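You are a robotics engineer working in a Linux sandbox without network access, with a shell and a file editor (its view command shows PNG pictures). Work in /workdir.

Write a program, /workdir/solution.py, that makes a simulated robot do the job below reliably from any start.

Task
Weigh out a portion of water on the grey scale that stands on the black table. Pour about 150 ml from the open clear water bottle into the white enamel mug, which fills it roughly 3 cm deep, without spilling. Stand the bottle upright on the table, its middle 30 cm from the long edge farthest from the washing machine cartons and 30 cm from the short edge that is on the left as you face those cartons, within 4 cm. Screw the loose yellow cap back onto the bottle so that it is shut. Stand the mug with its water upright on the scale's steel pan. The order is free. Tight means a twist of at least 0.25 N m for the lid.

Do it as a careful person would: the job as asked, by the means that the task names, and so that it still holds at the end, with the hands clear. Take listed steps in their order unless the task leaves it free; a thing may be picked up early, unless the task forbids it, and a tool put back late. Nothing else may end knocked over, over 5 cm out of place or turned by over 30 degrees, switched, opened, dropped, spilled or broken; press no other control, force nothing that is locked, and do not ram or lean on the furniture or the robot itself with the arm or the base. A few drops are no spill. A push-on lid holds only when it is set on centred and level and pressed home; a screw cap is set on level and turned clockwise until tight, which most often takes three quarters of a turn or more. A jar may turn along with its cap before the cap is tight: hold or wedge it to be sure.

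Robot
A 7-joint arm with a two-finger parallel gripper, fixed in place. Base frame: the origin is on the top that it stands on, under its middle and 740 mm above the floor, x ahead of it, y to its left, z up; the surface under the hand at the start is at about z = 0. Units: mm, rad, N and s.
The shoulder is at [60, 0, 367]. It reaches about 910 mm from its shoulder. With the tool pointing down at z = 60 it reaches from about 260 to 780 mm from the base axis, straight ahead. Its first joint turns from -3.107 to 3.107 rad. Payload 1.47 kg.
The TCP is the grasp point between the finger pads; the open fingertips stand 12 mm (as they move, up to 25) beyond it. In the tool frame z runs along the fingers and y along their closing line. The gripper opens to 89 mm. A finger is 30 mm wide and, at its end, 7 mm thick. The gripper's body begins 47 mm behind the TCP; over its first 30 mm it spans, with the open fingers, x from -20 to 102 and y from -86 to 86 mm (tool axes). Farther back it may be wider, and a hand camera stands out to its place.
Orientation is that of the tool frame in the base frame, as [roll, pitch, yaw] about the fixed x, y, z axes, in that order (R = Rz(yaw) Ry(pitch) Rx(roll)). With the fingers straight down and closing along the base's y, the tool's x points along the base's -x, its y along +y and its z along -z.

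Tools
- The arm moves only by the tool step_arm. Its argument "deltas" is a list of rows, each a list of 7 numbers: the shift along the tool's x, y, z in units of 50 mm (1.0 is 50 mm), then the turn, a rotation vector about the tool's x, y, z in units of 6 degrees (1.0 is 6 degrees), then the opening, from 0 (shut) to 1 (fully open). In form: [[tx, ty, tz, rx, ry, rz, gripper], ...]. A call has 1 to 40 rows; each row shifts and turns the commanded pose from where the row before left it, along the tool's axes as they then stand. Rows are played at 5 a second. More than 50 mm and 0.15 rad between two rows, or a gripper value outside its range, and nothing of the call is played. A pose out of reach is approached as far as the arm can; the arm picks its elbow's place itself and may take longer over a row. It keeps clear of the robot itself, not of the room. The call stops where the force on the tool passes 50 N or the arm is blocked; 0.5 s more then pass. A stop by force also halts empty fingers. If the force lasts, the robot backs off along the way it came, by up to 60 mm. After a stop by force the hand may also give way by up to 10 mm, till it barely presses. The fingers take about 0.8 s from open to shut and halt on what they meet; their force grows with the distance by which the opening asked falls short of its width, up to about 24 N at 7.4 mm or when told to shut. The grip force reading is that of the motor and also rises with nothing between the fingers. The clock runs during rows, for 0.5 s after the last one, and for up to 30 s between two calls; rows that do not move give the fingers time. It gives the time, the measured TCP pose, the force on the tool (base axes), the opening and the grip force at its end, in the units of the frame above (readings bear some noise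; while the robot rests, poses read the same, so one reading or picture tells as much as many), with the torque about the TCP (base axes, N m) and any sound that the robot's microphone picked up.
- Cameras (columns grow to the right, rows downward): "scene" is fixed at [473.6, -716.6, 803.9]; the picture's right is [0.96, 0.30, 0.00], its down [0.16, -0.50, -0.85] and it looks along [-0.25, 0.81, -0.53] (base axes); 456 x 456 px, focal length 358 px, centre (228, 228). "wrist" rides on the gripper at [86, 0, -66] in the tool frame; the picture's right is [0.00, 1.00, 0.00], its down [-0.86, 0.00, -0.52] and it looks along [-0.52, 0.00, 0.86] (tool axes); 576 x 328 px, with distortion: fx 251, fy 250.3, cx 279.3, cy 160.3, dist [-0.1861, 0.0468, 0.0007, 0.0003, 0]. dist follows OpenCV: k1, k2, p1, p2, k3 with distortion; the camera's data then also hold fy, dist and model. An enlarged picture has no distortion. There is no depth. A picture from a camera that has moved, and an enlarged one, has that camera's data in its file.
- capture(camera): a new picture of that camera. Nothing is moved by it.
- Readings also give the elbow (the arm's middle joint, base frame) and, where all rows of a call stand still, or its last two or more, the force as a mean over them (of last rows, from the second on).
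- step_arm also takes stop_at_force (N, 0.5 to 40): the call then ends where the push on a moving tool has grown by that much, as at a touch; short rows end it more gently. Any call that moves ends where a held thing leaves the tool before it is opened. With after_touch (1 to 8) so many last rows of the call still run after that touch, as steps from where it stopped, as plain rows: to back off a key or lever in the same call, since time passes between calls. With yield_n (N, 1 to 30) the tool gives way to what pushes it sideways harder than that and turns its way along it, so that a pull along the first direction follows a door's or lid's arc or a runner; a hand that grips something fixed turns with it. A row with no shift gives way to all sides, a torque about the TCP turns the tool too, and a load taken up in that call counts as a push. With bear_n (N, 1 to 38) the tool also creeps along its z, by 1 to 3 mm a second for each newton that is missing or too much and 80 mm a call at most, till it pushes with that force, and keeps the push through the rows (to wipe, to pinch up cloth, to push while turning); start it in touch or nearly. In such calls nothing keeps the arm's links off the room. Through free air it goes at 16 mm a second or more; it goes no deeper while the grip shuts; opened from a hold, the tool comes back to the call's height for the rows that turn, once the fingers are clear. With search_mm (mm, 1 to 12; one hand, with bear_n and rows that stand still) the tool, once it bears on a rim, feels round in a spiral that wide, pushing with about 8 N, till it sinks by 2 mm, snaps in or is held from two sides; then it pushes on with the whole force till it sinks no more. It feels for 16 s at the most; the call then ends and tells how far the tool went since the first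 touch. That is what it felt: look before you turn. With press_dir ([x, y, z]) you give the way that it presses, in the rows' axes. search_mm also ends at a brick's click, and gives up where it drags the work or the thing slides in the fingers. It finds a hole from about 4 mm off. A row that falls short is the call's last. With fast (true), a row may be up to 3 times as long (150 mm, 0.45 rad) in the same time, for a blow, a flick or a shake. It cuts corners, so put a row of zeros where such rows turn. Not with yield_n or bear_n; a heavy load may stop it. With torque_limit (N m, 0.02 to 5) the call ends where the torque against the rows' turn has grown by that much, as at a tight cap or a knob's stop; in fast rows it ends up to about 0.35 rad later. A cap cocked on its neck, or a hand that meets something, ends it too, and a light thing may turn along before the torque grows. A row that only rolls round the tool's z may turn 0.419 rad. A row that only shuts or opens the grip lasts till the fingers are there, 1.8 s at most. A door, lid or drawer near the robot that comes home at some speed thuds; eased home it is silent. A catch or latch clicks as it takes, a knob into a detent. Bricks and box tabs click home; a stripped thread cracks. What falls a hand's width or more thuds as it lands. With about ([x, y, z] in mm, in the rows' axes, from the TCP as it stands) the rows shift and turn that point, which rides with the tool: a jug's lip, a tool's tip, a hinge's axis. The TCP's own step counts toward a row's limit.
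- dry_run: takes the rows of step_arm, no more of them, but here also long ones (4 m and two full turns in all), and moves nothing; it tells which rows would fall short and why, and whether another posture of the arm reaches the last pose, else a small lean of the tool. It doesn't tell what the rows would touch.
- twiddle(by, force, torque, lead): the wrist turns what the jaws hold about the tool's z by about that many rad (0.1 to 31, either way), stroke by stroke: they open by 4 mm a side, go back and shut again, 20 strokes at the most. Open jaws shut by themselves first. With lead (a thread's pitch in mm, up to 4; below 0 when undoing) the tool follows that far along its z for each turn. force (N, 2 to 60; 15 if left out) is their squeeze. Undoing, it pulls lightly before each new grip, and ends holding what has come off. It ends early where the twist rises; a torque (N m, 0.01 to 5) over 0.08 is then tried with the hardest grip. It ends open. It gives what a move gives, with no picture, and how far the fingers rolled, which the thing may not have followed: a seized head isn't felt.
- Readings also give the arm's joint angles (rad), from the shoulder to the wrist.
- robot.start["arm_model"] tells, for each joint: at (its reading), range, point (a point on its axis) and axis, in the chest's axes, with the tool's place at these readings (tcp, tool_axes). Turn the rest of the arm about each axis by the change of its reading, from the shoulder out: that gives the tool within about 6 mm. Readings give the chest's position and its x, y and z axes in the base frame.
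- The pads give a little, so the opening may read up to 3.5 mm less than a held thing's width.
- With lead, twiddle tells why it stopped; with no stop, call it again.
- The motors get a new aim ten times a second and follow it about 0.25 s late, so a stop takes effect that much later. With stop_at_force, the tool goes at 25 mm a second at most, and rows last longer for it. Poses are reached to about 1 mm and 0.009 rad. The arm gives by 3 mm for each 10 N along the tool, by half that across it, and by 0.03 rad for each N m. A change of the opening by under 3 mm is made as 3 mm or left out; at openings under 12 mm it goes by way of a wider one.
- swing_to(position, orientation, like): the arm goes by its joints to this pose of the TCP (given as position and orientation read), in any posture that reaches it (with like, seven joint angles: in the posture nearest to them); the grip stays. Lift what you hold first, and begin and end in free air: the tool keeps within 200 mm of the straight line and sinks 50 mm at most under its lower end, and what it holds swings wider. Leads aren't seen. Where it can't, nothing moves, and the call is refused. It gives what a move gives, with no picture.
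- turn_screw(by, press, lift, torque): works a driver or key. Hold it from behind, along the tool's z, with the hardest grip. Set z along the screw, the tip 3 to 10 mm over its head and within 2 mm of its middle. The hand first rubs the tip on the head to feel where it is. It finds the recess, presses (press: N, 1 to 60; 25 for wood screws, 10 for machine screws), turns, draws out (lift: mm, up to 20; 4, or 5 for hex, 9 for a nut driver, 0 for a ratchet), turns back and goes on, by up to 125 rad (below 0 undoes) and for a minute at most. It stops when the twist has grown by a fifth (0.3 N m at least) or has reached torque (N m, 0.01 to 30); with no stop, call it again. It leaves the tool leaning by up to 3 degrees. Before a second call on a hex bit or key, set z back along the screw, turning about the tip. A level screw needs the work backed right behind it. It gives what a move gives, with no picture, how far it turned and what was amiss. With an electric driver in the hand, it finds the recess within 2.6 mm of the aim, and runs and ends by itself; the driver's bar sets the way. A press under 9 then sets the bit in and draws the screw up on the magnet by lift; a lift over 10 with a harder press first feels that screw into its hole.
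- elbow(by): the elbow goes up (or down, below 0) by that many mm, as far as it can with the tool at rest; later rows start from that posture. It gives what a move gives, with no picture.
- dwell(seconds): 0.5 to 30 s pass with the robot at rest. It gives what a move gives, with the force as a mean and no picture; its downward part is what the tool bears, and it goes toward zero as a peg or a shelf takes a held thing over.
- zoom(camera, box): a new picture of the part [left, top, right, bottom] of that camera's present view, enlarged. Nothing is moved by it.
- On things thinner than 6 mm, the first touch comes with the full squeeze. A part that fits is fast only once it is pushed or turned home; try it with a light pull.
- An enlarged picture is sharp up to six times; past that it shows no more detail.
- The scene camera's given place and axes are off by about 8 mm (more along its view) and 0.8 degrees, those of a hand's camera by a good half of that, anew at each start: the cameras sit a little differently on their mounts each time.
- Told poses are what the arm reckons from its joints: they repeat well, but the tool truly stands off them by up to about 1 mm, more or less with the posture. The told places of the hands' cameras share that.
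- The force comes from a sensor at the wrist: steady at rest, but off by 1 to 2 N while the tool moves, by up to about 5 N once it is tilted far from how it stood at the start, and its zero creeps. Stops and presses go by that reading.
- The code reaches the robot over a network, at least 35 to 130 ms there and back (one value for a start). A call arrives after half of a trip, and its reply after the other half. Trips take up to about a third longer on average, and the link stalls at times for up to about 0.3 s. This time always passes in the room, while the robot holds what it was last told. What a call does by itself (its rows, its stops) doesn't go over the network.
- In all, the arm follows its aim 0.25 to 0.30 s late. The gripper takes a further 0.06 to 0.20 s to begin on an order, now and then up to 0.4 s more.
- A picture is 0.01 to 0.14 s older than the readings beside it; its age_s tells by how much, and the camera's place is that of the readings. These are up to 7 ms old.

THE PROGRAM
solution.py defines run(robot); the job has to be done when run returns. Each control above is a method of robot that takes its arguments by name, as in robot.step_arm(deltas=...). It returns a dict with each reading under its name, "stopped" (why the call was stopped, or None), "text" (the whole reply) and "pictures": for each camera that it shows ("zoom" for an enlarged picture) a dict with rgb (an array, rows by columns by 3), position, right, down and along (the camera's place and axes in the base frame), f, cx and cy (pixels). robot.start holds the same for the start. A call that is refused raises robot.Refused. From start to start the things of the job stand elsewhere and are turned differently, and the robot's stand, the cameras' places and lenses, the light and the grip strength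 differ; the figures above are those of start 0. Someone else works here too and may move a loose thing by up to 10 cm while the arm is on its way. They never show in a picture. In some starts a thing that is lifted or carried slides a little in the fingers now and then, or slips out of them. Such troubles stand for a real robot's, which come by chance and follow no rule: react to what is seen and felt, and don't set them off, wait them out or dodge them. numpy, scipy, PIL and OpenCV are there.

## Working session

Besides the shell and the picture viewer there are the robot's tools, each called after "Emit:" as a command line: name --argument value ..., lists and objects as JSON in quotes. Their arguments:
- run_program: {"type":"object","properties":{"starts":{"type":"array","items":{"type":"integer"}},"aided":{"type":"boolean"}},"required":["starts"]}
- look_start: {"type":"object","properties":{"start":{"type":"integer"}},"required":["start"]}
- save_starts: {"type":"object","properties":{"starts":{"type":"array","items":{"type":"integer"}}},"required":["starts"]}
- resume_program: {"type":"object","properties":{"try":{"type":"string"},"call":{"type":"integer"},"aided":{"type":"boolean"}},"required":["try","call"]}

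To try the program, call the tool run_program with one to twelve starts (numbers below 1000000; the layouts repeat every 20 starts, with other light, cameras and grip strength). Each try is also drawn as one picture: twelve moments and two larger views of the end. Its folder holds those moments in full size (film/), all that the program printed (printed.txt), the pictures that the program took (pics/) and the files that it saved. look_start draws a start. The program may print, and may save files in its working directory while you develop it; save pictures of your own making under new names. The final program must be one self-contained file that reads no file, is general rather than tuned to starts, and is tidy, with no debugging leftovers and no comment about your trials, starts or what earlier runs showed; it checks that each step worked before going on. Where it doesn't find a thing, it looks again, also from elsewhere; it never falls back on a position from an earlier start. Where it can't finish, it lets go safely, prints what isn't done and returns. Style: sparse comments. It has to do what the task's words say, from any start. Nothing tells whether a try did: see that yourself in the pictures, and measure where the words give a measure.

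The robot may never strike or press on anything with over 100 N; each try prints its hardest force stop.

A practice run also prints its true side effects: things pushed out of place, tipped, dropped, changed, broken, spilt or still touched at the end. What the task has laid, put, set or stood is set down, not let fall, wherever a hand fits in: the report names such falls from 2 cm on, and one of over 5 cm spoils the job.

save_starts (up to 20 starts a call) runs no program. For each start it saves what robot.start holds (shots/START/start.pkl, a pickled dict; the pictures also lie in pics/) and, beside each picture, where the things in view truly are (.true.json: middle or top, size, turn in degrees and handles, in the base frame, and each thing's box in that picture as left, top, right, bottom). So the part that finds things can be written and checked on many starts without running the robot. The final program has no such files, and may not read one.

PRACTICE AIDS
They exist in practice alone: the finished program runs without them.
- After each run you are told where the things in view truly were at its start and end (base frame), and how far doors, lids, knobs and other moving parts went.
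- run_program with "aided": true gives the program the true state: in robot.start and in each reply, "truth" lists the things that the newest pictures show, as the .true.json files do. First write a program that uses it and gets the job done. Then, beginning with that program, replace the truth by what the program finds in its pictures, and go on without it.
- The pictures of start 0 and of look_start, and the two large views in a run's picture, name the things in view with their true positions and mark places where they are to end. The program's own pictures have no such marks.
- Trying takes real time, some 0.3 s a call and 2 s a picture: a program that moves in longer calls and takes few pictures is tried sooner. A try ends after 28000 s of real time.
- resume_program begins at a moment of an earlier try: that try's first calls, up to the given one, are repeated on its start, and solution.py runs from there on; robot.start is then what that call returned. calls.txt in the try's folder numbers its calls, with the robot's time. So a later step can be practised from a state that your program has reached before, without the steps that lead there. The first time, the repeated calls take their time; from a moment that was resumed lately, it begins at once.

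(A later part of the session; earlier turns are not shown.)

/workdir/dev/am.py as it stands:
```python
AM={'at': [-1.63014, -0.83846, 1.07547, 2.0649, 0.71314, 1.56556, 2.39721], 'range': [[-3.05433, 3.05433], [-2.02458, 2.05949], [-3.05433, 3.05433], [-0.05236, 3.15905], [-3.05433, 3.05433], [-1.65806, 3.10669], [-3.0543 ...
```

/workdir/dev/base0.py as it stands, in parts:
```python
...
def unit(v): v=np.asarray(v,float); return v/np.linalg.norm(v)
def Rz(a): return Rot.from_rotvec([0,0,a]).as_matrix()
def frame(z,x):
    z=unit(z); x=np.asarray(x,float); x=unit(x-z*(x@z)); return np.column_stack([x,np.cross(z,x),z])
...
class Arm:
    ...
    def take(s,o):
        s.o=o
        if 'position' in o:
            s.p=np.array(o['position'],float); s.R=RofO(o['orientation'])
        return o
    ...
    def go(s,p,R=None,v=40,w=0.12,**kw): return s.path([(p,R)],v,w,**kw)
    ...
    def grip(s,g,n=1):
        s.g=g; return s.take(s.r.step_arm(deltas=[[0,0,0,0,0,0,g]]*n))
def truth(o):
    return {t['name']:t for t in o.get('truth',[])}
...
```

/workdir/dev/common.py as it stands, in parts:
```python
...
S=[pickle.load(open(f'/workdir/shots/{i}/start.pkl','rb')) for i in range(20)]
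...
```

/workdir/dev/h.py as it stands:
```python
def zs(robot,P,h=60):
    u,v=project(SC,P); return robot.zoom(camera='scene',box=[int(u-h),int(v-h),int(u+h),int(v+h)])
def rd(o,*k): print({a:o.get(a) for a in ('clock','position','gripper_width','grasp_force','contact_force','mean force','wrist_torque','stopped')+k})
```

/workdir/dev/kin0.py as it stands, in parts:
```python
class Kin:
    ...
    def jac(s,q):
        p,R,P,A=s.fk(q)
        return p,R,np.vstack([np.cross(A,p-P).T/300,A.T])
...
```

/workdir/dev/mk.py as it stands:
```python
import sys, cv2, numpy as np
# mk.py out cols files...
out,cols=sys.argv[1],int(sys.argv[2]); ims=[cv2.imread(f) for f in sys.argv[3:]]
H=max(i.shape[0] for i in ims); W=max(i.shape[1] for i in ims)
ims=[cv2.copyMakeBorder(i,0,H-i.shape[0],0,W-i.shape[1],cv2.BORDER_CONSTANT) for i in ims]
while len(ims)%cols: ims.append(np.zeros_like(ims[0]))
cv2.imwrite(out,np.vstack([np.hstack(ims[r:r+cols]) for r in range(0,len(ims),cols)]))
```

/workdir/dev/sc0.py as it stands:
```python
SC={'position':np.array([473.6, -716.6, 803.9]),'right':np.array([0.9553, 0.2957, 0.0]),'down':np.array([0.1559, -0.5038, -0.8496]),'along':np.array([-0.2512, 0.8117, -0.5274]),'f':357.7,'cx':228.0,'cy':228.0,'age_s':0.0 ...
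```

Emit:
run_program --starts '[0]' --aided true

```text
start 0: the program ran to its end; ended at 202 s after 45 calls; force stops 0; side effects: none; picture: runs/015_start0/film.png
truly, at the start (base frame, mm): water bottle middle [573.0, 250.0, 107.0], turned -31.0 degrees; enamel mug middle [370.0, 77.0, 40.0], turned 83.0 degrees; shop scale pan top [250.0, 407.0, 105.0], turned 0.0 degrees; lid middle [490.0, 120.0, 7.0], turned 180.0 degrees
truly, at the end (base frame, mm): water bottle middle [573.0, 249.0, 107.0], turned -111.0 degrees; enamel mug middle [370.0, 77.0, 40.0], turned 83.0 degrees; shop scale pan top [250.0, 407.0, 105.0], turned 0.0 degrees; lid middle [573.0, 249.0, 210.0], turned -147.0 degrees; shop scale tare button middle [310.0, 243.0, 64.0], slid to -0.0 (shut 0.0, open 2.0); shop scale middle [250.0, 387.0, 210.0], turned 0.0 degrees
truly, parts that move: shop scale tare button slides from 0 (shut) to 2 (open) mm: -0 at the start, -0 to -0 on the way, -0 at the end
': 'lid', 'centre': [573.0, 250.0, 213.0], 'size': [32.0, 32.0, 13.0], 'yaw': 180.0, 'tilt': 0, 'foot_top_z': [206.0, 220.0]}
clock: 196.7
position: [574.0, 249.4, 226.7]
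orientation: [3.135, 0.005, -2.585]
contact_force: [-0.2, -0.2, -0.4]
mean force: [-0.13, -0.03, -0.24]
wrist_torque: [0.02, -0.01, -0.01]
gripper_width: 47.3
grasp_force: 0.1
joint angles: [0.799, 0.468, -0.407, 1.756, 0.229, 0.958, 2.883]
elbow: [197.2, 110.9, 607.0]
chest position: [-0.1, 0.1, 367.0]
chest axes: [[1.0, 0.0, 0.0], [0.0, 1.0, 0.0], [0.0, 0.0, 1.0]]
fingers rolled: 12.008
strokes: 5 {'water bottle': {'name': 'water bottle', 'centre': [573.0, 249.0, 107.0], 'size': [64.0, 64.0, 213.0], 'yaw': -111.0, 'tilt': 0, 'foot_top_z': [0.0, 213.0]}, 'enamel mug': {'name': 'enamel mug', 'centre': [370.0, 77.0, 40.0], 'size': [118.0, 86.0, 80.0], 'yaw': 83.0, 'tilt': 0, 'foot_top_z': [0.0, 80.0], 'handles': [[376.0, 133.0, 51.0]]}, 'shop scale pan': {'name': 'shop scale pan', 'top': [250.0, 407.0, 105.0], 'size': [296.0, 220.0], 'yaw': 0.0}, 'lid': {'name': 'lid', 'centre': [573.0, 249.0, 210.0], 'size': [32.0, 32.0, 13.0], 'yaw': -147.0, 'tilt': 0, 'foot_top_z': [204.0, 217.0]}, 'shop scale tare button': {'name': 'shop scale tare button', 'centre': [310.0, 243.0, 64.0], 'handles': [[310.0, 243.0, 66.0]], 'moves': 'slides', 'axis': [0.0, 0.51, -0.86], 'now': -0.0, 'shut_open': [0.0, 2.0]}, 'shop scale': {'name': 'shop scale', 'centre': [250.0, 387.0, 210.0], 'size': [320.0, 360.0, 420.0], 'yaw': 0.0, 'tilt': 0, 'foot_top_z': [0.0, 420.0]}}
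{'water bottle': {'name': 'water bottle', 'centre': [573.0, 249.0, 107.0], 'size': [64.0, 64.0, 213.0], 'yaw': -111.0, 'tilt': 0, 'foot_top_z': [0.0, 213.0]}, 'enamel mug': {'name': 'enamel mug', 'centre': [370.0, 77.0, 40.0], 'size': [118.0, 86.0, 80.0], 'yaw': 83.0, 'tilt': 0, 'foot_top_z': [0.0, 80.0], 'handles': [[376.0, 133.0, 51.0]]}, 'shop scale pan': {'name': 'shop scale pan', 'top': [250.0, 407.0, 105.0], 'size': [296.0, 220.0], 'yaw': 0.0}, 'lid': {'name': 'lid', 'centre': [573.0, 249.0, 210.0], 'size': [32.0, 32.0, 13.0], 'yaw': -147.0, 'tilt': 0, 'foot_top_z': [204.0, 217.0]}, 'shop scale tare button': {'name': 'shop scale tare button', 'centre': [310.0, 243.0, 64.0], 'handles': [[310.0, 243.0, 66.0]], 'moves': 'slides', 'axis': [0.0, 0.51, -0.86], 'now': -0.0, 'shut_open': [0.0, 2.0]}, 'shop scale': {'name': 'shop scale', 'centre': [250.0, 387.0, 210.0], 'size': [320.0, 360.0, 420.0], 'yaw': 0.0, 'tilt': 0, 'foot_top_z': [0.0, 420.0]}}
```

```bash
cd /workdir; cut -c1-280 runs/015_start0/printed.txt | head -8; tail -9 runs/015_start0/calls.txt; P=runs/015_start0/pics; Z=($(ls $P/*_zoom.png)); W=($(ls $P/*_wrist.png)); python3 dev/mk.py dev/v.png 3 ${Z[0]} ${Z[1]} ${Z[3]} ${W[@]: -3:3}
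```

```text
[0.06, 0.1, 0.07, 0.02, -0.02, -0.01, 0.02, 0.01, -0.01, -0.04, -0.07, -0.12, -0.13, -0.1, -0.12, -0.12, -0.12, -0.14, -0.12, -0.09, -0.08, -0.12, -0.16, -0.15]
{'clock': 144.2, 'position': [490.3, 120.2, 25.8], 'gripper_width': 31.2, 'grasp_force': 24.0, 'contact_force': [-0.4, -0.2, -0.3], 'mean force': [-0.23, -0.16, -0.16], 'wrist_torque': [0.03, -0.04, 0.0], 'stopped': None}
{'clock': 146.3, 'position': [489.1, 119.2, 301.1], 'gripper_width': 31.2, 'grasp_force': 23.8, 'contact_force': [-0.2, -0.9, -0.1], 'mean force': None, 'wrist_torque': [0.11, -0.03, 0.0], 'stopped': None}
{'name': 'lid', 'centre': [489.0, 120.0, 284.0], 'size': [32.0, 32.0, 13.0], 'yaw': -180.0, 'tilt': 0, 'foot_top_z': [278.0, 291.0]}
{'name': 'lid', 'centre': [572.0, 250.0, 229.0], 'size': [32.0, 32.0, 13.0], 'yaw': -180.0, 'tilt': 0, 'foot_top_z': [222.0, 235.0]}
STOP stopped in row 15: the force on the tool changed by as much as was asked; the commanded pose now lies on the row's line, as far along as the tool got
{'clock': 154.8, 'position': [573.4, 249.6, 229.4], 'gripper_width': 31.2, 'grasp_force': 24.1, 'contact_force': [-0.3, -0.6, 0.4], 'mean force': None, 'wrist_torque': [0.03, -0.01, -0.01], 'stopped': "stopped in row 15: the force on the tool changed by as much as was asked; the 
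{'name': 'lid', 'centre': [573.0, 250.0, 213.0], 'size': [32.0, 32.0, 13.0], 'yaw': 180.0, 'tilt': 0, 'foot_top_z': [206.0, 220.0]}
37 151.1 s dwell
38 151.2 s capture
39 151.3 s zoom
40 154.8 s step_arm
41 154.9 s zoom
42 196.7 s twiddle
43 196.7 s zoom
44 201.7 s step_arm
45 201.8 s zoom
```

View /workdir/dev/v.png

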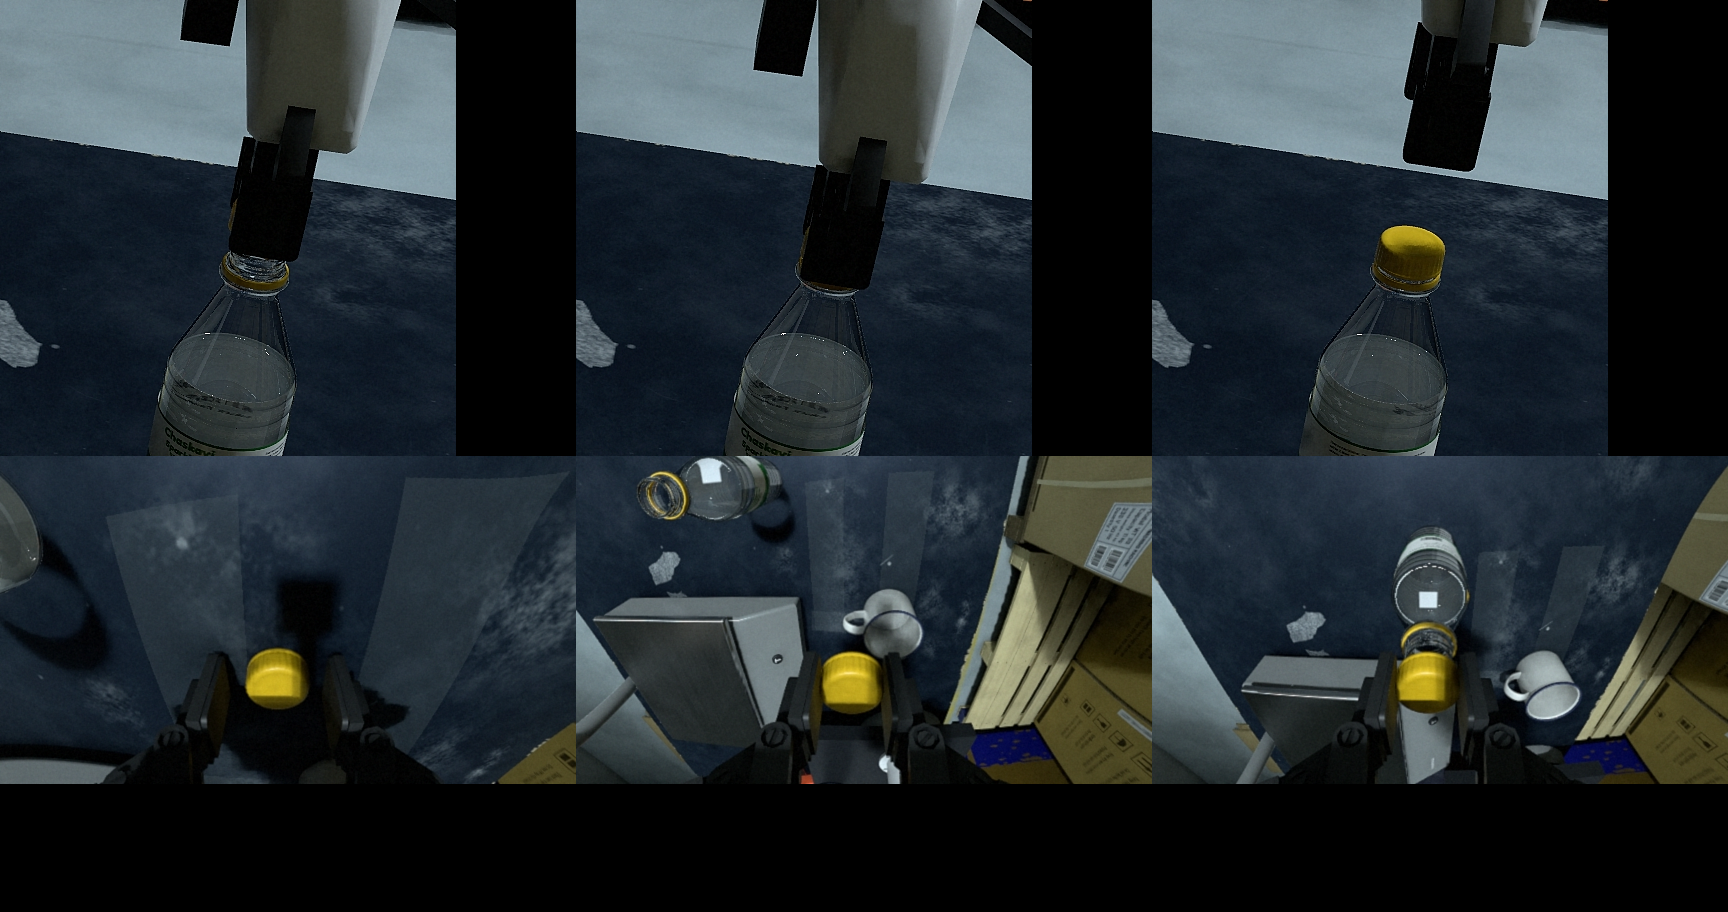

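```bash
cd /workdir; cat > dev/e5.py <<'E'
def run(robot):
    A=Arm(robot); A.g=0
    def st(o,tag):
        T=truth(o); l=T['lid']; b=T['water bottle']
        print(tag,o['position'],o['joint angles'][6],'w',o['gripper_width'],'F',o['contact_force'],'T',o['wrist_torque'],'lid',l['centre'],l['yaw'],l['tilt'],'bot',b['centre'][:2],b['yaw'],b['tilt'],(o['stopped'] or '')[:70])
    def regrip():
        robot.step_arm(deltas=[[0,0,0,0,0,0,0.5]])
        o=robot.step_arm(deltas=[[0,0,0,0,0,-3.9,0.5]]*8); st(o,'back')
        o=robot.step_arm(deltas=[[0,0,0,0,0,0,0]]); st(o,'shut')
    for k in range(3):
        o=robot.step_arm(deltas=[[0,0,0,0,0,2,0]]*4,bear_n=5,torque_limit=0.15); st(o,'turn')
    regrip()
    for k in range(4):
        o=robot.step_arm(deltas=[[0,0,0,0,0,2,0]]*4,bear_n=5,torque_limit=0.15); st(o,'turn')
    regrip()
    for N in (10,15,20,25,30):
        o=robot.step_arm(deltas=[[0,0,0,0,0,0,0]]*8,bear_n=N); st(o,'bear%d'%N)
        for k in range(2):
            o=robot.step_arm(deltas=[[0,0,0,0,0,0.5,0]]*5,bear_n=N); st(o,'tight')
    print(o['text'])
    zs(robot,[573,250,215],38)
    o=robot.step_arm(deltas=[[0,0,0,0,0,0,0.6],[0,0,-1,0,0,0,0.6]]); st(o,'end')
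    zs(robot,[573,250,215],38)
E
cat dev/base0.py dev/kin0.py dev/am.py dev/sc0.py dev/h.py dev/e5.py > solution.py
```

```text
(no output)
```

Emit:
resume_program --try "runs/015_start0" --call 40 --aided true

```text
start 0: the program ran to its end; ended at 205 s after 31 calls; force stops 0; side effects: none; picture: runs/016_start0/film.png
truly, at the start (base frame, mm): water bottle middle [573.0, 250.0, 107.0], turned -31.0 degrees; enamel mug middle [370.0, 77.0, 40.0], turned 83.0 degrees; shop scale pan top [250.0, 407.0, 105.0], turned 0.0 degrees; lid middle [490.0, 120.0, 7.0], turned 180.0 degrees
truly, at the end (base frame, mm): water bottle middle [579.0, 255.0, 107.0], turned 123.0 degrees; enamel mug middle [370.0, 77.0, 40.0], turned 83.0 degrees; shop scale pan top [250.0, 407.0, 105.0], turned 0.0 degrees; lid middle [579.0, 255.0, 210.0], turned 80.0 degrees; shop scale tare button middle [310.0, 243.0, 64.0], slid to -0.0 (shut 0.0, open 2.0); shop scale middle [250.0, 387.0, 210.0], turned 0.0 degrees
truly, parts that move: shop scale tare button slides from 0 (shut) to 2 (open) mm: -0 at the start, -0 to -0 on the way, -0 at the end
253.0] -136.0 0 
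tight [576.9, 250.5, 220.7] 0.384 w 31.2 F [0.7, -1.5, 10.8] T [-0.03, -0.07, 0.04] lid [576.0, 250.0, 210.0] 174.0 0 bot [576.0, 250.0] -152.0 0 
bear15 [577.2, 250.6, 220.7] 0.386 w 31.2 F [-1.1, -2.2, 15.5] T [-0.11, 0.0, 0.0] lid [576.0, 250.0, 210.0] 174.0 0 bot [576.0, 250.0] -152.0 0 
tight [577.6, 252.2, 220.5] 0.625 w 31.2 F [-0.4, 0.2, 14.9] T [-0.08, -0.01, 0.14] lid [576.0, 252.0, 210.0] 159.0 0 bot [576.0, 252.0] -163.0 0 
tight [577.9, 251.3, 220.5] 0.873 w 31.2 F [1.1, -1.1, 14.5] T [-0.06, -0.05, 0.12] lid [577.0, 252.0, 210.0] 144.0 0 bot [577.0, 252.0] -177.0 0 
bear20 [578.3, 251.4, 220.5] 0.876 w 31.2 F [-1.0, -2.1, 20.0] T [-0.1, 0.08, 0.0] lid [577.0, 252.0, 210.0] 144.0 0 bot [577.0, 252.0] -177.0 0 
tight [578.9, 252.3, 220.2] 1.115 w 31.7 F [-0.2, -0.4, 19.7] T [-0.09, 0.09, 0.18] lid [578.0, 253.0, 210.0] 130.0 0 bot [578.0, 253.0] 171.0 0 
tight [578.9, 252.0, 219.7] 1.361 w 31.7 F [-0.5, -1.3, 19.8] T [-0.13, 0.1, 0.19] lid [579.0, 253.0, 210.0] 115.0 0 bot [579.0, 253.0] 156.0 0 
bear25 [579.3, 252.6, 220.0] 1.363 w 31.7 F [-2.7, -2.1, 24.4] T [-0.06, 0.09, 0.05] lid [579.0, 254.0, 210.0] 115.0 0 bot [579.0, 253.0] 156.0 0 
tight [579.9, 253.1, 214.8] 1.604 w 31.2 F [1.1, 0.6, 18.9] T [0.07, 0.07, 0.08] lid [579.0, 255.0, 210.0] 106.0 0 bot [580.0, 255.0] 148.0 0 
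tight [579.6, 253.0, 212.7] 1.84 w 30.7 F [-0.3, -0.7, 22.5] T [0.03, 0.05, 0.21] lid [580.0, 254.0, 210.0] 97.0 0 bot [580.0, 254.0] 140.0 0 
bear30 [580.4, 253.0, 210.1] 1.854 w 30.7 F [-2.4, -2.2, 29.4] T [0.05, 0.15, -0.01] lid [580.0, 254.0, 210.0] 97.0 0 bot [580.0, 254.0] 140.0 0 
tight [580.3, 254.3, 204.8] 2.084 w 31.2 F [-0.2, 0.4, 25.5] T [0.01, 0.2, 0.18] lid [581.0, 256.0, 210.0] 90.0 0 bot [581.0, 256.0] 134.0 0 
tight [580.4, 253.8, 202.3] 2.321 w 30.7 F [-4.0, -1.2, 30.3] T [0.12, 0.47, 0.25] lid [581.0, 255.0, 210.0] 80.0 0 bot [581.0, 255.0] 123.0 0 
clock: 202.9
position: [580.4, 253.8, 202.3]
orientation: [-3.138, 0.024, -1.946]
contact_force: [-4.0, -1.2, 30.3]
wrist_torque: [0.12, 0.47, 0.25]
gripper_width: 30.7
grasp_force: 24.0
joint angles: [0.585, 0.489, -0.155, 1.765, 0.115, 0.876, 2.321]
elbow: [217.9, 95.1, 600.9]
joints allow a turn about the tool's z of: [1.222, -6.109]
chest position: [-0.3, 0.0, 367.0]
chest axes: [[1.0, 0.0, 0.0006], [0.0, 1.0, 0.0003], [-0.0006, -0.0003, 1.0]]
end [572.8, 248.9, 227.8] 2.342 w 53.3 F [-0.1, -0.3, -0.2] T [0.04, -0.01, 0.0] lid [579.0, 255.0, 210.0] 80.0 0 bot [579.0, 255.0] 123.0 0
```

```bash
cd /workdir; cut -c1-250 runs/016_start0/printed.txt | head -26
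```

```text
turn [573.3, 250.1, 229.1] 1.339 w 31.2 F [-1.2, -0.8, 4.3] T [0.01, 0.0, 0.02] lid [573.0, 251.0, 213.0] 132.0 0 bot [573.0, 251.0] -36.0 0 
turn [573.5, 250.1, 228.6] 2.128 w 31.2 F [-0.2, 0.6, 3.7] T [0.04, -0.13, 0.02] lid [574.0, 251.0, 212.0] 84.0 0 bot [574.0, 251.0] -39.0 0 
turn [573.8, 250.3, 228.0] 2.913 w 31.2 F [-0.5, 0.2, 4.0] T [-0.05, 0.03, 0.03] lid [574.0, 251.0, 212.0] 36.0 0 bot [574.0, 251.0] -41.0 0 
back [573.0, 249.5, 225.1] -0.176 w 44.4 F [-0.3, -0.5, -0.1] T [0.06, -0.04, -0.01] lid [574.0, 252.0, 212.0] 36.0 0 bot [574.0, 252.0] -41.0 0 
shut [573.1, 249.4, 225.1] -0.176 w 31.2 F [-0.6, 0.0, 0.1] T [0.05, -0.02, 0.0] lid [575.0, 251.0, 212.0] 36.0 0 bot [575.0, 251.0] -41.0 0 
turn [573.5, 250.6, 224.6] 0.613 w 31.2 F [-0.3, 0.1, 4.4] T [0.03, -0.01, 0.02] lid [576.0, 250.0, 211.0] -12.0 0 bot [577.0, 251.0] -48.0 0 
turn [574.7, 250.5, 224.3] 1.393 w 31.2 F [0.2, 0.8, 4.5] T [0.07, -0.09, 0.02] lid [576.0, 249.0, 211.0] -60.0 1 bot [577.0, 250.0] -50.0 1 
turn [575.0, 249.3, 224.2] 2.19 w 31.2 F [-0.2, -1.6, 7.4] T [-0.05, 0.06, 0.04] lid [575.0, 247.0, 211.0] -108.0 1 bot [575.0, 246.0] -74.0 1 
turn [573.5, 250.5, 223.8] 2.974 w 31.2 F [-0.8, 0.1, 5.5] T [0.13, -0.13, 0.05] lid [571.0, 250.0, 210.0] -156.0 0 bot [571.0, 250.0] -121.0 0 
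back [572.3, 249.6, 220.8] -0.113 w 44.4 F [0.0, -0.6, -0.3] T [0.07, 0.0, -0.01] lid [571.0, 250.0, 210.0] -156.0 0 bot [571.0, 250.0] -121.0 0 
shut [572.9, 249.6, 220.7] -0.112 w 31.2 F [-0.5, -0.2, -0.3] T [0.06, -0.04, -0.01] lid [572.0, 249.0, 210.0] -156.0 0 bot [572.0, 249.0] -121.0 0 
bear10 [574.9, 251.4, 220.9] -0.115 w 31.2 F [-2.3, -0.6, 9.1] T [0.07, 0.14, 0.01] lid [574.0, 250.0, 211.0] -156.0 1 bot [573.0, 250.0] -121.0 1 
tight [575.4, 253.0, 220.7] 0.134 w 31.2 F [0.2, 1.7, 8.0] T [0.25, -0.1, 0.04] lid [574.0, 253.0, 210.0] -171.0 0 bot [574.0, 253.0] -136.0 0 
tight [576.9, 250.5, 220.7] 0.384 w 31.2 F [0.7, -1.5, 10.8] T [-0.03, -0.07, 0.04] lid [576.0, 250.0, 210.0] 174.0 0 bot [576.0, 250.0] -152.0 0 
bear15 [577.2, 250.6, 220.7] 0.386 w 31.2 F [-1.1, -2.2, 15.5] T [-0.11, 0.0, 0.0] lid [576.0, 250.0, 210.0] 174.0 0 bot [576.0, 250.0] -152.0 0 
tight [577.6, 252.2, 220.5] 0.625 w 31.2 F [-0.4, 0.2, 14.9] T [-0.08, -0.01, 0.14] lid [576.0, 252.0, 210.0] 159.0 0 bot [576.0, 252.0] -163.0 0 
tight [577.9, 251.3, 220.5] 0.873 w 31.2 F [1.1, -1.1, 14.5] T [-0.06, -0.05, 0.12] lid [577.0, 252.0, 210.0] 144.0 0 bot [577.0, 252.0] -177.0 0 
bear20 [578.3, 251.4, 220.5] 0.876 w 31.2 F [-1.0, -2.1, 20.0] T [-0.1, 0.08, 0.0] lid [577.0, 252.0, 210.0] 144.0 0 bot [577.0, 252.0] -177.0 0 
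tight [578.9, 252.3, 220.2] 1.115 w 31.7 F [-0.2, -0.4, 19.7] T [-0.09, 0.09, 0.18] lid [578.0, 253.0, 210.0] 130.0 0 bot [578.0, 253.0] 171.0 0 
tight [578.9, 252.0, 219.7] 1.361 w 31.7 F [-0.5, -1.3, 19.8] T [-0.13, 0.1, 0.19] lid [579.0, 253.0, 210.0] 115.0 0 bot [579.0, 253.0] 156.0 0 
bear25 [579.3, 252.6, 220.0] 1.363 w 31.7 F [-2.7, -2.1, 24.4] T [-0.06, 0.09, 0.05] lid [579.0, 254.0, 210.0] 115.0 0 bot [579.0, 253.0] 156.0 0 
tight [579.9, 253.1, 214.8] 1.604 w 31.2 F [1.1, 0.6, 18.9] T [0.07, 0.07, 0.08] lid [579.0, 255.0, 210.0] 106.0 0 bot [580.0, 255.0] 148.0 0 
tight [579.6, 253.0, 212.7] 1.84 w 30.7 F [-0.3, -0.7, 22.5] T [0.03, 0.05, 0.21] lid [580.0, 254.0, 210.0] 97.0 0 bot [580.0, 254.0] 140.0 0 
bear30 [580.4, 253.0, 210.1] 1.854 w 30.7 F [-2.4, -2.2, 29.4] T [0.05, 0.15, -0.01] lid [580.0, 254.0, 210.0] 97.0 0 bot [580.0, 254.0] 140.0 0 
tight [580.3, 254.3, 204.8] 2.084 w 31.2 F [-0.2, 0.4, 25.5] T [0.01, 0.2, 0.18] lid [581.0, 256.0, 210.0] 90.0 0 bot [581.0, 256.0] 134.0 0 
tight [580.4, 253.8, 202.3] 2.321 w 30.7 F [-4.0, -1.2, 30.3] T [0.12, 0.47, 0.25] lid [581.0, 255.0, 210.0] 80.0 0 bot [581.0, 255.0] 123.0 0 
```

```bash
cd /workdir; sed -n '38,54p' runs/016_start0/calls.txt | cut -c1-80 | tr '\n' ';'; cat > dev/e6.py <<'E'
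def run(robot):
    A=Arm(robot); A.g=0
    def st(o,tag):
        A.take(o)
        T=truth(o); l=T['lid']; b=T['water bottle']
        print(tag,o['position'],o['joint angles'][6],'w',o['gripper_width'],'F',o['contact_force'],'T',o['wrist_torque'],'lid',l['centre'],l['yaw'],l['tilt'],'bot',b['centre'][:2],b['yaw'],'rel',(l['yaw']-b['yaw']+180)%360-180,(o['stopped'] or '')[:70])
    o=robot.step_arm(deltas=[[0,0,0,0,0,0,0.5],[0,0,-0.6,0,0,0,0.5]]+[[0,0,0,0,0,-3.9,0.5]]*10); st(o,'up')
    c=np.array(truth(o)['lid']['centre'][:2])
    A.grip(0.2); A.take(robot.dwell(seconds=.5)); R=frame([0,0,-1],A.R[:,0])
    A.go([*c,248],R); A.take(robot.dwell(seconds=.5)); A.go([*c,248],R); A.take(robot.dwell(seconds=.5))
    st(A.go([*c,235],R,v=1.5,stop_at_force=3),'touch')
    zs(robot,[573,250,215],38)
    g=0.2
    for N in (10,20,30,38):
        d=A.R.T@np.r_[c-A.p[:2],0]/50
        o=robot.step_arm(deltas=[[d[0]/4,d[1]/4,0,0,0,0,g]]*4+[[0,0,0,0,0,0,g]]*3,bear_n=N); st(o,'bear%d'%N)
    for k in range(8):
        d=A.R.T@np.r_[c-A.p[:2],0]/50
        o=robot.step_arm(deltas=[[d[0]/8,d[1]/8,0,0,0,0.4,g]]*4,bear_n=38); st(o,'tight')
    zs(robot,[573,250,215],38)
    o=robot.step_arm(deltas=[[0,0,-.2,0,0,0,g]]*4); st(o,'end')
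    zs(robot,[573,250,215],38)
E
cat dev/base0.py dev/kin0.py dev/am.py dev/sc0.py dev/h.py dev/e6.py > solution.py
```

```text
38 151.2 s capture;39 151.3 s zoom;40 154.8 s step_arm;41 156.3 s step_arm;42 157.7 s step_arm;43 159.1 s step_arm;44 160.7 s step_arm;45 163.1 s step_arm;46 164.8 s step_arm;47 166.4 s step_arm;48 167.9 s step_arm;49 169.3 s step_arm;50 170.7 s step_arm;51 172.3 s step_arm;52 174.5 s step_arm;53 175.7 s step_arm;54 177.9 s step_arm;
```

Emit:
resume_program --try "runs/016_start0" --call 50 --aided true

```text
start 0: the program ran to its end; ended at 205 s after 24 calls; force stops 0; side effects: none; picture: runs/017_start0/film.png
truly, at the start (base frame, mm): water bottle middle [573.0, 250.0, 107.0], turned -31.0 degrees; enamel mug middle [370.0, 77.0, 40.0], turned 83.0 degrees; shop scale pan top [250.0, 407.0, 105.0], turned 0.0 degrees; lid middle [490.0, 120.0, 7.0], turned 180.0 degrees
truly, at the end (base frame, mm): water bottle middle [577.0, 239.0, 107.0], turned 169.0 degrees; enamel mug middle [370.0, 77.0, 40.0], turned 83.0 degrees; shop scale pan top [250.0, 407.0, 105.0], turned 0.0 degrees; lid middle [577.0, 239.0, 210.0], turned 129.0 degrees; shop scale middle [250.0, 387.0, 210.0], turned 0.0 degrees
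truly, parts that move: shop scale tare button slides from 0 (shut) to 2 (open) mm: -0 at the start, -0 to -0 on the way, -0 at the end
t [571.0, 250.0] -121.0 rel -35.0 
STOP stopped in row 7: the force on the tool changed by as much as was asked; the commanded pose now lies on the row's line, as far along as the tool got
touch [570.6, 249.8, 241.7] -0.904 w 17.3 F [-0.8, -0.4, 0.5] T [0.01, -0.01, -0.01] lid [571.0, 250.0, 210.0] -156.0 0 bot [571.0, 250.0] -121.0 rel -35.0 stopped in row 7: the force on the tool changed by as much as was aske
bear10 [572.4, 250.9, 242.0] -0.901 w 17.5 F [-1.7, -1.3, 9.9] T [-0.06, 0.08, -0.02] lid [573.0, 251.0, 210.0] -156.0 0 bot [572.0, 250.0] -121.0 rel -35.0 
bear20 [573.6, 251.4, 241.7] -0.901 w 18.0 F [-3.2, -1.6, 20.7] T [-0.15, 0.2, -0.02] lid [574.0, 251.0, 211.0] -156.0 1 bot [573.0, 250.0] -121.0 rel -35.0 
bear30 [572.9, 251.3, 241.8] -0.888 w 13.7 F [-4.2, -1.9, 29.6] T [-0.17, 0.22, -0.03] lid [577.0, 251.0, 211.0] -156.0 1 bot [574.0, 250.0] -121.0 rel -35.0 
bear38 [573.6, 251.6, 241.1] -0.89 w 16.1 F [-4.2, -1.7, 39.1] T [-0.26, 0.02, -0.03] lid [580.0, 251.0, 211.0] -156.0 2 bot [576.0, 250.0] -121.0 rel -35.0 
tight [571.6, 252.2, 241.0] -0.733 w 15.6 F [-4.5, 0.1, 37.9] T [-0.22, 0.13, 0.08] lid [577.0, 251.0, 211.0] -165.0 1 bot [575.0, 252.0] -128.0 rel -37.0 
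tight [571.8, 252.7, 240.9] -0.579 w 15.6 F [-2.5, 2.7, 36.8] T [-0.12, 0.07, 0.09] lid [576.0, 251.0, 210.0] -174.0 1 bot [576.0, 253.0] -137.0 rel -37.0 
tight [572.7, 251.2, 241.0] -0.431 w 15.6 F [0.1, 2.6, 37.0] T [-0.07, 0.01, 0.1] lid [577.0, 249.0, 211.0] 177.0 2 bot [578.0, 252.0] -146.0 rel -37.0 
tight [573.0, 249.9, 241.0] -0.269 w 15.6 F [1.4, 1.5, 37.7] T [-0.14, 0.03, 0.1] lid [577.0, 248.0, 211.0] 167.0 2 bot [579.0, 249.0] -155.0 rel -38.0 
tight [572.5, 248.5, 241.0] -0.119 w 15.6 F [1.7, 0.3, 37.7] T [-0.11, 0.06, 0.1] lid [576.0, 246.0, 211.0] 158.0 2 bot [579.0, 247.0] -164.0 rel -38.0 
tight [571.9, 249.1, 241.0] 0.04 w 15.6 F [1.5, -0.9, 37.9] T [-0.12, 0.12, 0.09] lid [574.0, 247.0, 211.0] 148.0 3 bot [578.0, 246.0] -173.0 rel -39.0 
tight [571.8, 249.0, 240.9] 0.202 w 15.6 F [0.7, -1.8, 38.2] T [-0.1, 0.17, 0.08] lid [573.0, 247.0, 211.0] 139.0 3 bot [577.0, 244.0] 178.0 rel -39.0 
tight [570.7, 249.5, 241.0] 0.36 w 16.1 F [-0.1, -2.0, 38.6] T [-0.02, 0.24, 0.08] lid [572.0, 247.0, 211.0] 130.0 3 bot [575.0, 243.0] 169.0 rel -39.0 
end [559.5, 245.3, 249.3] 0.361 w 17.3 F [-0.3, -0.1, -0.3] T [0.0, -0.03, -0.01] lid [579.0, 240.0, 210.0] 129.0 1 bot [578.0, 240.0] 169.0 rel -40.0 stopped in row 4: the held thing left the tool; the commanded pose is
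```

```bash
cd /workdir; cut -c1-200 runs/017_start0/printed.txt | head -8
```

```text
up [573.3, 248.8, 251.4] -0.915 w 44.4 F [0.2, -0.2, -0.2] T [0.0, 0.04, -0.01] lid [571.0, 250.0, 210.0] -156.0 0 bot [571.0, 250.0] -121.0 rel -35.0 
STOP stopped in row 7: the force on the tool changed by as much as was asked; the commanded pose now lies on the row's line, as far along as the tool got
touch [570.6, 249.8, 241.7] -0.904 w 17.3 F [-0.8, -0.4, 0.5] T [0.01, -0.01, -0.01] lid [571.0, 250.0, 210.0] -156.0 0 bot [571.0, 250.0] -121.0 rel -35.0 stopped in row 7: the force on the tool chan
bear10 [572.4, 250.9, 242.0] -0.901 w 17.5 F [-1.7, -1.3, 9.9] T [-0.06, 0.08, -0.02] lid [573.0, 251.0, 210.0] -156.0 0 bot [572.0, 250.0] -121.0 rel -35.0 
bear20 [573.6, 251.4, 241.7] -0.901 w 18.0 F [-3.2, -1.6, 20.7] T [-0.15, 0.2, -0.02] lid [574.0, 251.0, 211.0] -156.0 1 bot [573.0, 250.0] -121.0 rel -35.0 
bear30 [572.9, 251.3, 241.8] -0.888 w 13.7 F [-4.2, -1.9, 29.6] T [-0.17, 0.22, -0.03] lid [577.0, 251.0, 211.0] -156.0 1 bot [574.0, 250.0] -121.0 rel -35.0 
bear38 [573.6, 251.6, 241.1] -0.89 w 16.1 F [-4.2, -1.7, 39.1] T [-0.26, 0.02, -0.03] lid [580.0, 251.0, 211.0] -156.0 2 bot [576.0, 250.0] -121.0 rel -35.0 
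tight [571.6, 252.2, 241.0] -0.733 w 15.6 F [-4.5, 0.1, 37.9] T [-0.22, 0.13, 0.08] lid [577.0, 251.0, 211.0] -165.0 1 bot [575.0, 252.0] -128.0 rel -37.0 
```

```bash
cd /workdir; sed -n '51,58p' runs/017_start0/calls.txt | cut -c1-80 | tr '\n' ';'; cat > dev/e7.py <<'E'
def run(robot):
    A=Arm(robot); g=A.g=0.24; LOG=[]
    c=np.array(truth(robot.start)['lid']['centre'][:2]); R=frame([0,0,-1],A.R[:,0])
    A.grip(g); A.take(robot.dwell(seconds=.5))
    for k in range(2): A.go([*c,246],R); A.take(robot.dwell(seconds=.5))
    A.go([*c,235],R,v=1.5,stop_at_force=2)
    A.take(robot.step_arm(deltas=[[0,0,-0.04,0,0,0,g]])); o=A.take(robot.dwell(seconds=2))
    F0=np.array(o['mean force']); T0=np.array(o['wrist_torque']); cmd=A.p.copy(); Rc=A.R.copy()
    def step(d,turn=0,n=2):
        nonlocal cmd,Rc
        rows=[]
        for k in range(n):
            rows.append([*map(float,Rc.T@d/50/n),0,0,np.degrees(turn)/6/n,g]); Rc=Rc@Rz(turn/n)
        cmd=cmd+d
        o=A.take(robot.step_arm(deltas=rows+[[0,0,0,0,0,0,g]]*(0 if turn else 3)))
        F=np.array(o.get('mean force',o['contact_force']))-F0; T=(np.array(o['wrist_torque'])-T0)*1000
        N=F[2]+4; cop=np.array([-A.p[2]*F[0]-T[1],-A.p[2]*F[1]+T[0]])/N
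        t=truth(o); l=t['lid']; b=t['water bottle']
        print('turn' if turn else 'pres',o['position'],'w',o['gripper_width'],'F',F.round(1),'T',T.round(),'cop',cop.round(),'lid',l['centre'][:2],l['yaw'],l['tilt'],'bot',b['yaw'],'rel',(l['yaw']-b['yaw']+180)%360-180,(o['stopped'] or '')[:70])
        LOG.append((cmd.copy(),Rc.copy(),A.p,A.R,F,T,o['joint angles']))
        return F,cop,N
    rad=unit([c[0]-60,c[1],0])
    F,cop,N=step(np.array([0,0,-2.]))
    for Nt in (5,10,15,20,25,30,35,40,42,42,42):
        dN=Nt-F[2]
        d=np.array([0,0,-0.5*dN])-rad*0.25*dN-np.r_[cop*N/240/4,0]
        F,cop,N=step(d)
    for k in range(10):
        dN=42-F[2]
        d=np.array([0,0,-0.3*dN])-rad*0.15*dN-np.r_[cop*N/240/6,0]
        F,cop,N=step(d,0.08,3)
    zs(robot,[573,250,215],38)
    pickle.dump(LOG,open('log.pkl','wb'))
    step(np.array([0,0,21])+rad*10.5,n=8); step(np.array([0,0,20.]))
E
cat dev/base0.py dev/kin0.py dev/am.py dev/sc0.py dev/h.py dev/e7.py > solution.py
```

```text
51 174.1 s step_arm;52 175.3 s step_arm;53 176.4 s dwell;54 177.2 s step_arm;55 178.3 s dwell;56 179.1 s step_arm;57 180.2 s dwell;58 182.1 s step_arm;
```

Emit:
resume_program --try "runs/017_start0" --call 51 --aided true

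```text
start 0: the program ran to its end; ended at 230 s after 34 calls; force stops 0; side effects: water/cap is still touched; picture: runs/018_start0/film.png
truly, at the start (base frame, mm): water bottle middle [573.0, 250.0, 107.0], turned -31.0 degrees; enamel mug middle [370.0, 77.0, 40.0], turned 83.0 degrees; shop scale pan top [250.0, 407.0, 105.0], turned 0.0 degrees; lid middle [490.0, 120.0, 7.0], turned 180.0 degrees
truly, at the end (base frame, mm): water bottle middle [571.0, 243.0, 107.0], turned -139.0 degrees; enamel mug middle [370.0, 77.0, 40.0], turned 83.0 degrees; shop scale pan top [250.0, 407.0, 105.0], turned 0.0 degrees; lid middle [571.0, 242.0, 210.0], turned 175.0 degrees; shop scale tare button middle [310.0, 243.0, 64.0], slid to -0.0 (shut 0.0, open 2.0); shop scale middle [250.0, 387.0, 210.0], turned 0.0 degrees
truly, parts that move: shop scale tare button slides from 0 (shut) to 2 (open) mm: -0 at the start, -0 to -0 on the way, -0 at the end
 0.1 26.2] T [-80.  30. -10.] cop [ 8. -4.] lid [571.0, 250.0] -156.0 0 bot -121.0 rel -35.0 
pres [566.4, 249.7, 240.4] w 20.9 F [-0.9 -0.1 31.9] T [-90. -60. -20.] cop [ 8. -2.] lid [571.0, 249.0] -156.0 0 bot -121.0 rel -35.0 
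pres [566.0, 249.6, 240.2] w 21.1 F [-0.2  1.  36.4] T [-190. -110.   10.] cop [  4. -11.] lid [571.0, 249.0] -156.0 0 bot -121.0 rel -35.0 
pres [565.1, 249.5, 240.3] w 19.7 F [-0.2  0.3 39.5] T [-250. -240. -120.] cop [ 6. -8.] lid [571.0, 249.0] -156.0 0 bot -121.0 rel -35.0 
pres [564.7, 249.9, 240.5] w 16.8 F [ 0.5 -0.1 40.8] T [-310. -320.  -30.] cop [ 4. -6.] lid [571.0, 250.0] -156.0 0 bot -121.0 rel -35.0 
pres [565.4, 249.8, 239.7] w 22.8 F [ 1.   0.1 41.3] T [-300. -220.   10.] cop [-0. -7.] lid [571.0, 249.0] -157.0 0 bot -121.0 rel -36.0 
turn [565.0, 250.2, 240.7] w 14.4 F [ 0.2 -1.  43.3] T [-350.  -50.   10.] cop [-0. -2.] lid [571.0, 250.0] -161.0 0 bot -121.0 rel -40.0 
turn [565.6, 250.0, 239.0] w 24.7 F [ 2.7  0.5 40.2] T [-280.  -90.  230.] cop [-13.  -9.] lid [571.0, 249.0] -165.0 0 bot -122.0 rel -43.0 
turn [566.1, 249.7, 239.7] w 20.4 F [ 2.6 -0.7 40. ] T [-410.  -50.  180.] cop [-13.  -5.] lid [571.0, 248.0] -168.0 0 bot -125.0 rel -43.0 
turn [566.0, 249.3, 238.9] w 24.7 F [ 2.8 -1.5 40.1] T [-410.  -90.   20.] cop [-13.  -1.] lid [570.0, 248.0] -171.0 1 bot -126.0 rel -45.0 
turn [559.3, 247.6, 217.9] w 59.5 F [ 1.7  0.3 14.8] T [-10. -70.  20.] cop [-16.  -4.] lid [563.0, 246.0] -174.0 2 bot -128.0 rel -46.0 
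turn [553.7, 245.1, 204.4] w 70.8 F [0.7 0.3 9.1] T [ 20. -20.  20.] cop [-10.  -3.] lid [558.0, 243.0] -175.0 4 bot -129.0 rel -46.0 
turn [549.6, 243.0, 194.7] w 75.6 F [0.7 0.8 9.6] T [-10. -80.  20.] cop [ -5. -12.] lid [555.0, 241.0] -177.0 5 bot -131.0 rel -46.0 
turn [550.5, 243.9, 198.9] w 37.7 F [-0.4  1.3  9.8] T [290. 160. -20.] cop [-6.  3.] lid [557.0, 241.0] -178.0 4 bot -132.0 rel -46.0 stopped in row 3: the held thing left the tool; the commanded pose is 
turn [550.0, 245.0, 199.0] w 31.7 F [-1.1  1.9 23.2] T [200. 250.  30.] cop [-1. -6.] lid [558.0, 241.0] 180.0 4 bot -134.0 rel -46.0 
turn [549.5, 245.2, 199.0] w 31.7 F [-0.7  1.9 30.8] T [250. 230.  70.] cop [-3. -4.] lid [557.0, 240.0] 175.0 4 bot -138.0 rel -47.0 
pres [551.8, 243.8, 199.9] w 30.0 F [0.2 0.6 3.2] T [40. 10.  0.] cop [ -8. -11.] lid [561.0, 237.0] 175.0 3 bot -139.0 rel -46.0 
pres [550.6, 242.8, 217.5] w 30.0 F [-0.3  0.   0.2] T [ 10. -10.   0.] cop [19. -0.] lid [571.0, 242.0] 175.0 0 bot -139.0 rel -46.0
```

```bash
cd /workdir; cut -c1-200 runs/018_start0/printed.txt | head -14
```

```text
STOP stopped in row 5: the force on the tool changed by as much as was asked; the commanded pose now lies on the row's line, as far along as the tool got
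pres [571.1, 249.6, 242.0] w 21.1 F [-0.1  0.   0.8] T [ 0. 10. 10.] cop [ 1. -2.] lid [571.0, 250.0] -156.0 0 bot -121.0 rel -35.0 
pres [570.7, 249.5, 241.9] w 21.1 F [0.4 0.2 3. ] T [-20.  10.   0.] cop [-17.  -8.] lid [571.0, 250.0] -156.0 0 bot -121.0 rel -35.0 
pres [569.8, 249.6, 241.6] w 21.1 F [0.9 0.1 6.5] T [-20.  30.   0.] cop [-24.  -5.] lid [571.0, 249.0] -156.0 0 bot -121.0 rel -35.0 
pres [569.7, 249.3, 241.3] w 22.1 F [ 0.9  0.7 11.5] T [-10.  30. -10.] cop [-17. -12.] lid [571.0, 249.0] -156.0 0 bot -121.0 rel -35.0 
pres [568.1, 249.7, 241.3] w 16.1 F [-1.8  0.2 18.5] T [-50. 140. -30.] cop [13. -4.] lid [572.0, 250.0] -156.0 0 bot -121.0 rel -35.0 
pres [566.8, 250.1, 241.1] w 16.8 F [-2.1  0.  21.8] T [-40.  90. -20.] cop [16. -2.] lid [572.0, 250.0] -156.0 0 bot -121.0 rel -35.0 
pres [566.7, 250.0, 240.6] w 19.9 F [-1.2  0.1 26.2] T [-80.  30. -10.] cop [ 8. -4.] lid [571.0, 250.0] -156.0 0 bot -121.0 rel -35.0 
pres [566.4, 249.7, 240.4] w 20.9 F [-0.9 -0.1 31.9] T [-90. -60. -20.] cop [ 8. -2.] lid [571.0, 249.0] -156.0 0 bot -121.0 rel -35.0 
pres [566.0, 249.6, 240.2] w 21.1 F [-0.2  1.  36.4] T [-190. -110.   10.] cop [  4. -11.] lid [571.0, 249.0] -156.0 0 bot -121.0 rel -35.0 
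pres [565.1, 249.5, 240.3] w 19.7 F [-0.2  0.3 39.5] T [-250. -240. -120.] cop [ 6. -8.] lid [571.0, 249.0] -156.0 0 bot -121.0 rel -35.0 
pres [564.7, 249.9, 240.5] w 16.8 F [ 0.5 -0.1 40.8] T [-310. -320.  -30.] cop [ 4. -6.] lid [571.0, 250.0] -156.0 0 bot -121.0 rel -35.0 
pres [565.4, 249.8, 239.7] w 22.8 F [ 1.   0.1 41.3] T [-300. -220.   10.] cop [-0. -7.] lid [571.0, 249.0] -157.0 0 bot -121.0 rel -36.0 
turn [565.0, 250.2, 240.7] w 14.4 F [ 0.2 -1.  43.3] T [-350.  -50.   10.] cop [-0. -2.] lid [571.0, 250.0] -161.0 0 bot -121.0 rel -40.0 
```

```bash
cd /workdir; ls runs/018_start0; cat > dev/t4.py <<'E'
exec(open('dev/common.py').read())
K=Kin(S[0]['arm_model']); L=pickle.load(open('runs/018_start0/log.pkl','rb'))
from scipy.optimize import nnls
A=[];b=[]
for cmd,Rc,p,R,F,T,q in L[:14]:
    _,_,J=K.jac(q); J=J*np.array([300,300,300,1,1,1])[:,None]
    tau=J.T@np.r_[F,T]; d=np.r_[p-cmd,Rot.from_matrix(R@Rc.T).as_rotvec()*200]
    print(F,d[:3],d[3:]/200*1000,tau/1000)
    A.append(J*tau*np.array([1,1,1,200,200,200])[:,None]); b.append(d)
A=np.vstack(A); b=np.hstack(b); x,r=nnls(A,b); print(1/(x+1e-12)/1000,r/np.sqrt(len(b)))
E
python3 dev/t4.py
sed -i 's/g=A.g=0.24/g=A.g=0.0/; s/A.grip(g); A.take/A.grip(g,2); A.take/; s/rad\*0.25\*dN/rad*0.2*dN/' dev/e7.py; cat dev/base0.py dev/kin0.py dev/am.py dev/sc0.py dev/h.py dev/e7.py > solution.py
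```

```text
calls.txt
film
film.png
log.pkl
pics
printed.txt
solution.py
[-0.06  0.03  0.83] [0.2 0.  0.1] [0. 0. 0.] [ 0.04 -0.43  0.1  -0.3   0.01 -0.05 -0.01]
[0.45 0.15 2.96] [0.74 0.35 2.09] [ 0.82 -2.08 -0.01] [-0.04 -1.63  0.2  -1.34 -0.03 -0.32 -0.  ]
[0.93 0.12 6.48] [1.3  1.17 5.31] [ 2.38 -7.23 -0.04] [-0.17 -3.55  0.35 -2.91 -0.07 -0.68 -0.  ]
[ 0.94  0.72 11.53] [2.85 1.75 9.27] [  5.11 -10.48  -1.07] [ 0.12 -6.27  1.04 -5.02  0.03 -1.19  0.01]
[-1.77  0.16 18.46] [ 2.88  2.89 13.5 ] [  3.97 -12.38   4.92] [ 0.49 -9.48  1.89 -6.64  0.21 -1.    0.03]
[-2.07  0.02 21.82] [ 3.35  3.92 16.57] [  1.22 -21.18   4.88] [  0.51 -11.27   2.12  -7.93   0.18  -1.26   0.02]
[-1.18  0.11 26.22] [ 5.51  4.67 20.16] [  3.21 -21.35   4.86] [  0.34 -13.75   2.3  -10.04   0.06  -1.84   0.01]
[-0.93 -0.13 31.92] [ 7.45  5.22 24.35] [  4.65 -28.48   6.79] [  0.15 -16.92   2.49 -12.54  -0.06  -2.47   0.02]
[-0.16  1.05 36.41] [ 9.16  5.95 28.19] [  5.06 -35.54   6.72] [  0.58 -19.42   3.21 -14.78  -0.11  -3.19  -0.02]
[-0.17  0.32 39.52] [ 9.67  6.   31.08] [  8.99 -47.93   4.51] [  0.08 -21.13   2.85 -16.13  -0.26  -3.53   0.1 ]
[ 0.54 -0.12 40.77] [10.12  6.33 32.52] [  5.75 -50.66   4.55] [ -0.23 -21.96   2.56 -16.87  -0.53  -3.75   0.01]
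[ 1.    0.14 41.27] [11.29  6.08 32.34] [  6.17 -45.68   4.59] [ -0.17 -22.22   2.7  -17.18  -0.49  -3.84  -0.03]
[ 0.23 -1.02 43.28] [10.98  6.29 33.56] [  5.5  -50.91   5.45] [ -0.56 -23.1    2.27 -17.44  -0.55  -3.56  -0.03]
[ 2.73  0.48 40.18] [11.4   5.94 31.47] [  6.85 -48.8    3.37] [ -0.21 -21.94   2.39 -17.3   -0.65  -4.07  -0.25]
[1.00e+09 4.78e+02 4.03e+02 1.12e+03 2.76e+02 1.00e+09 1.00e+09] 1.1027601965294882
```

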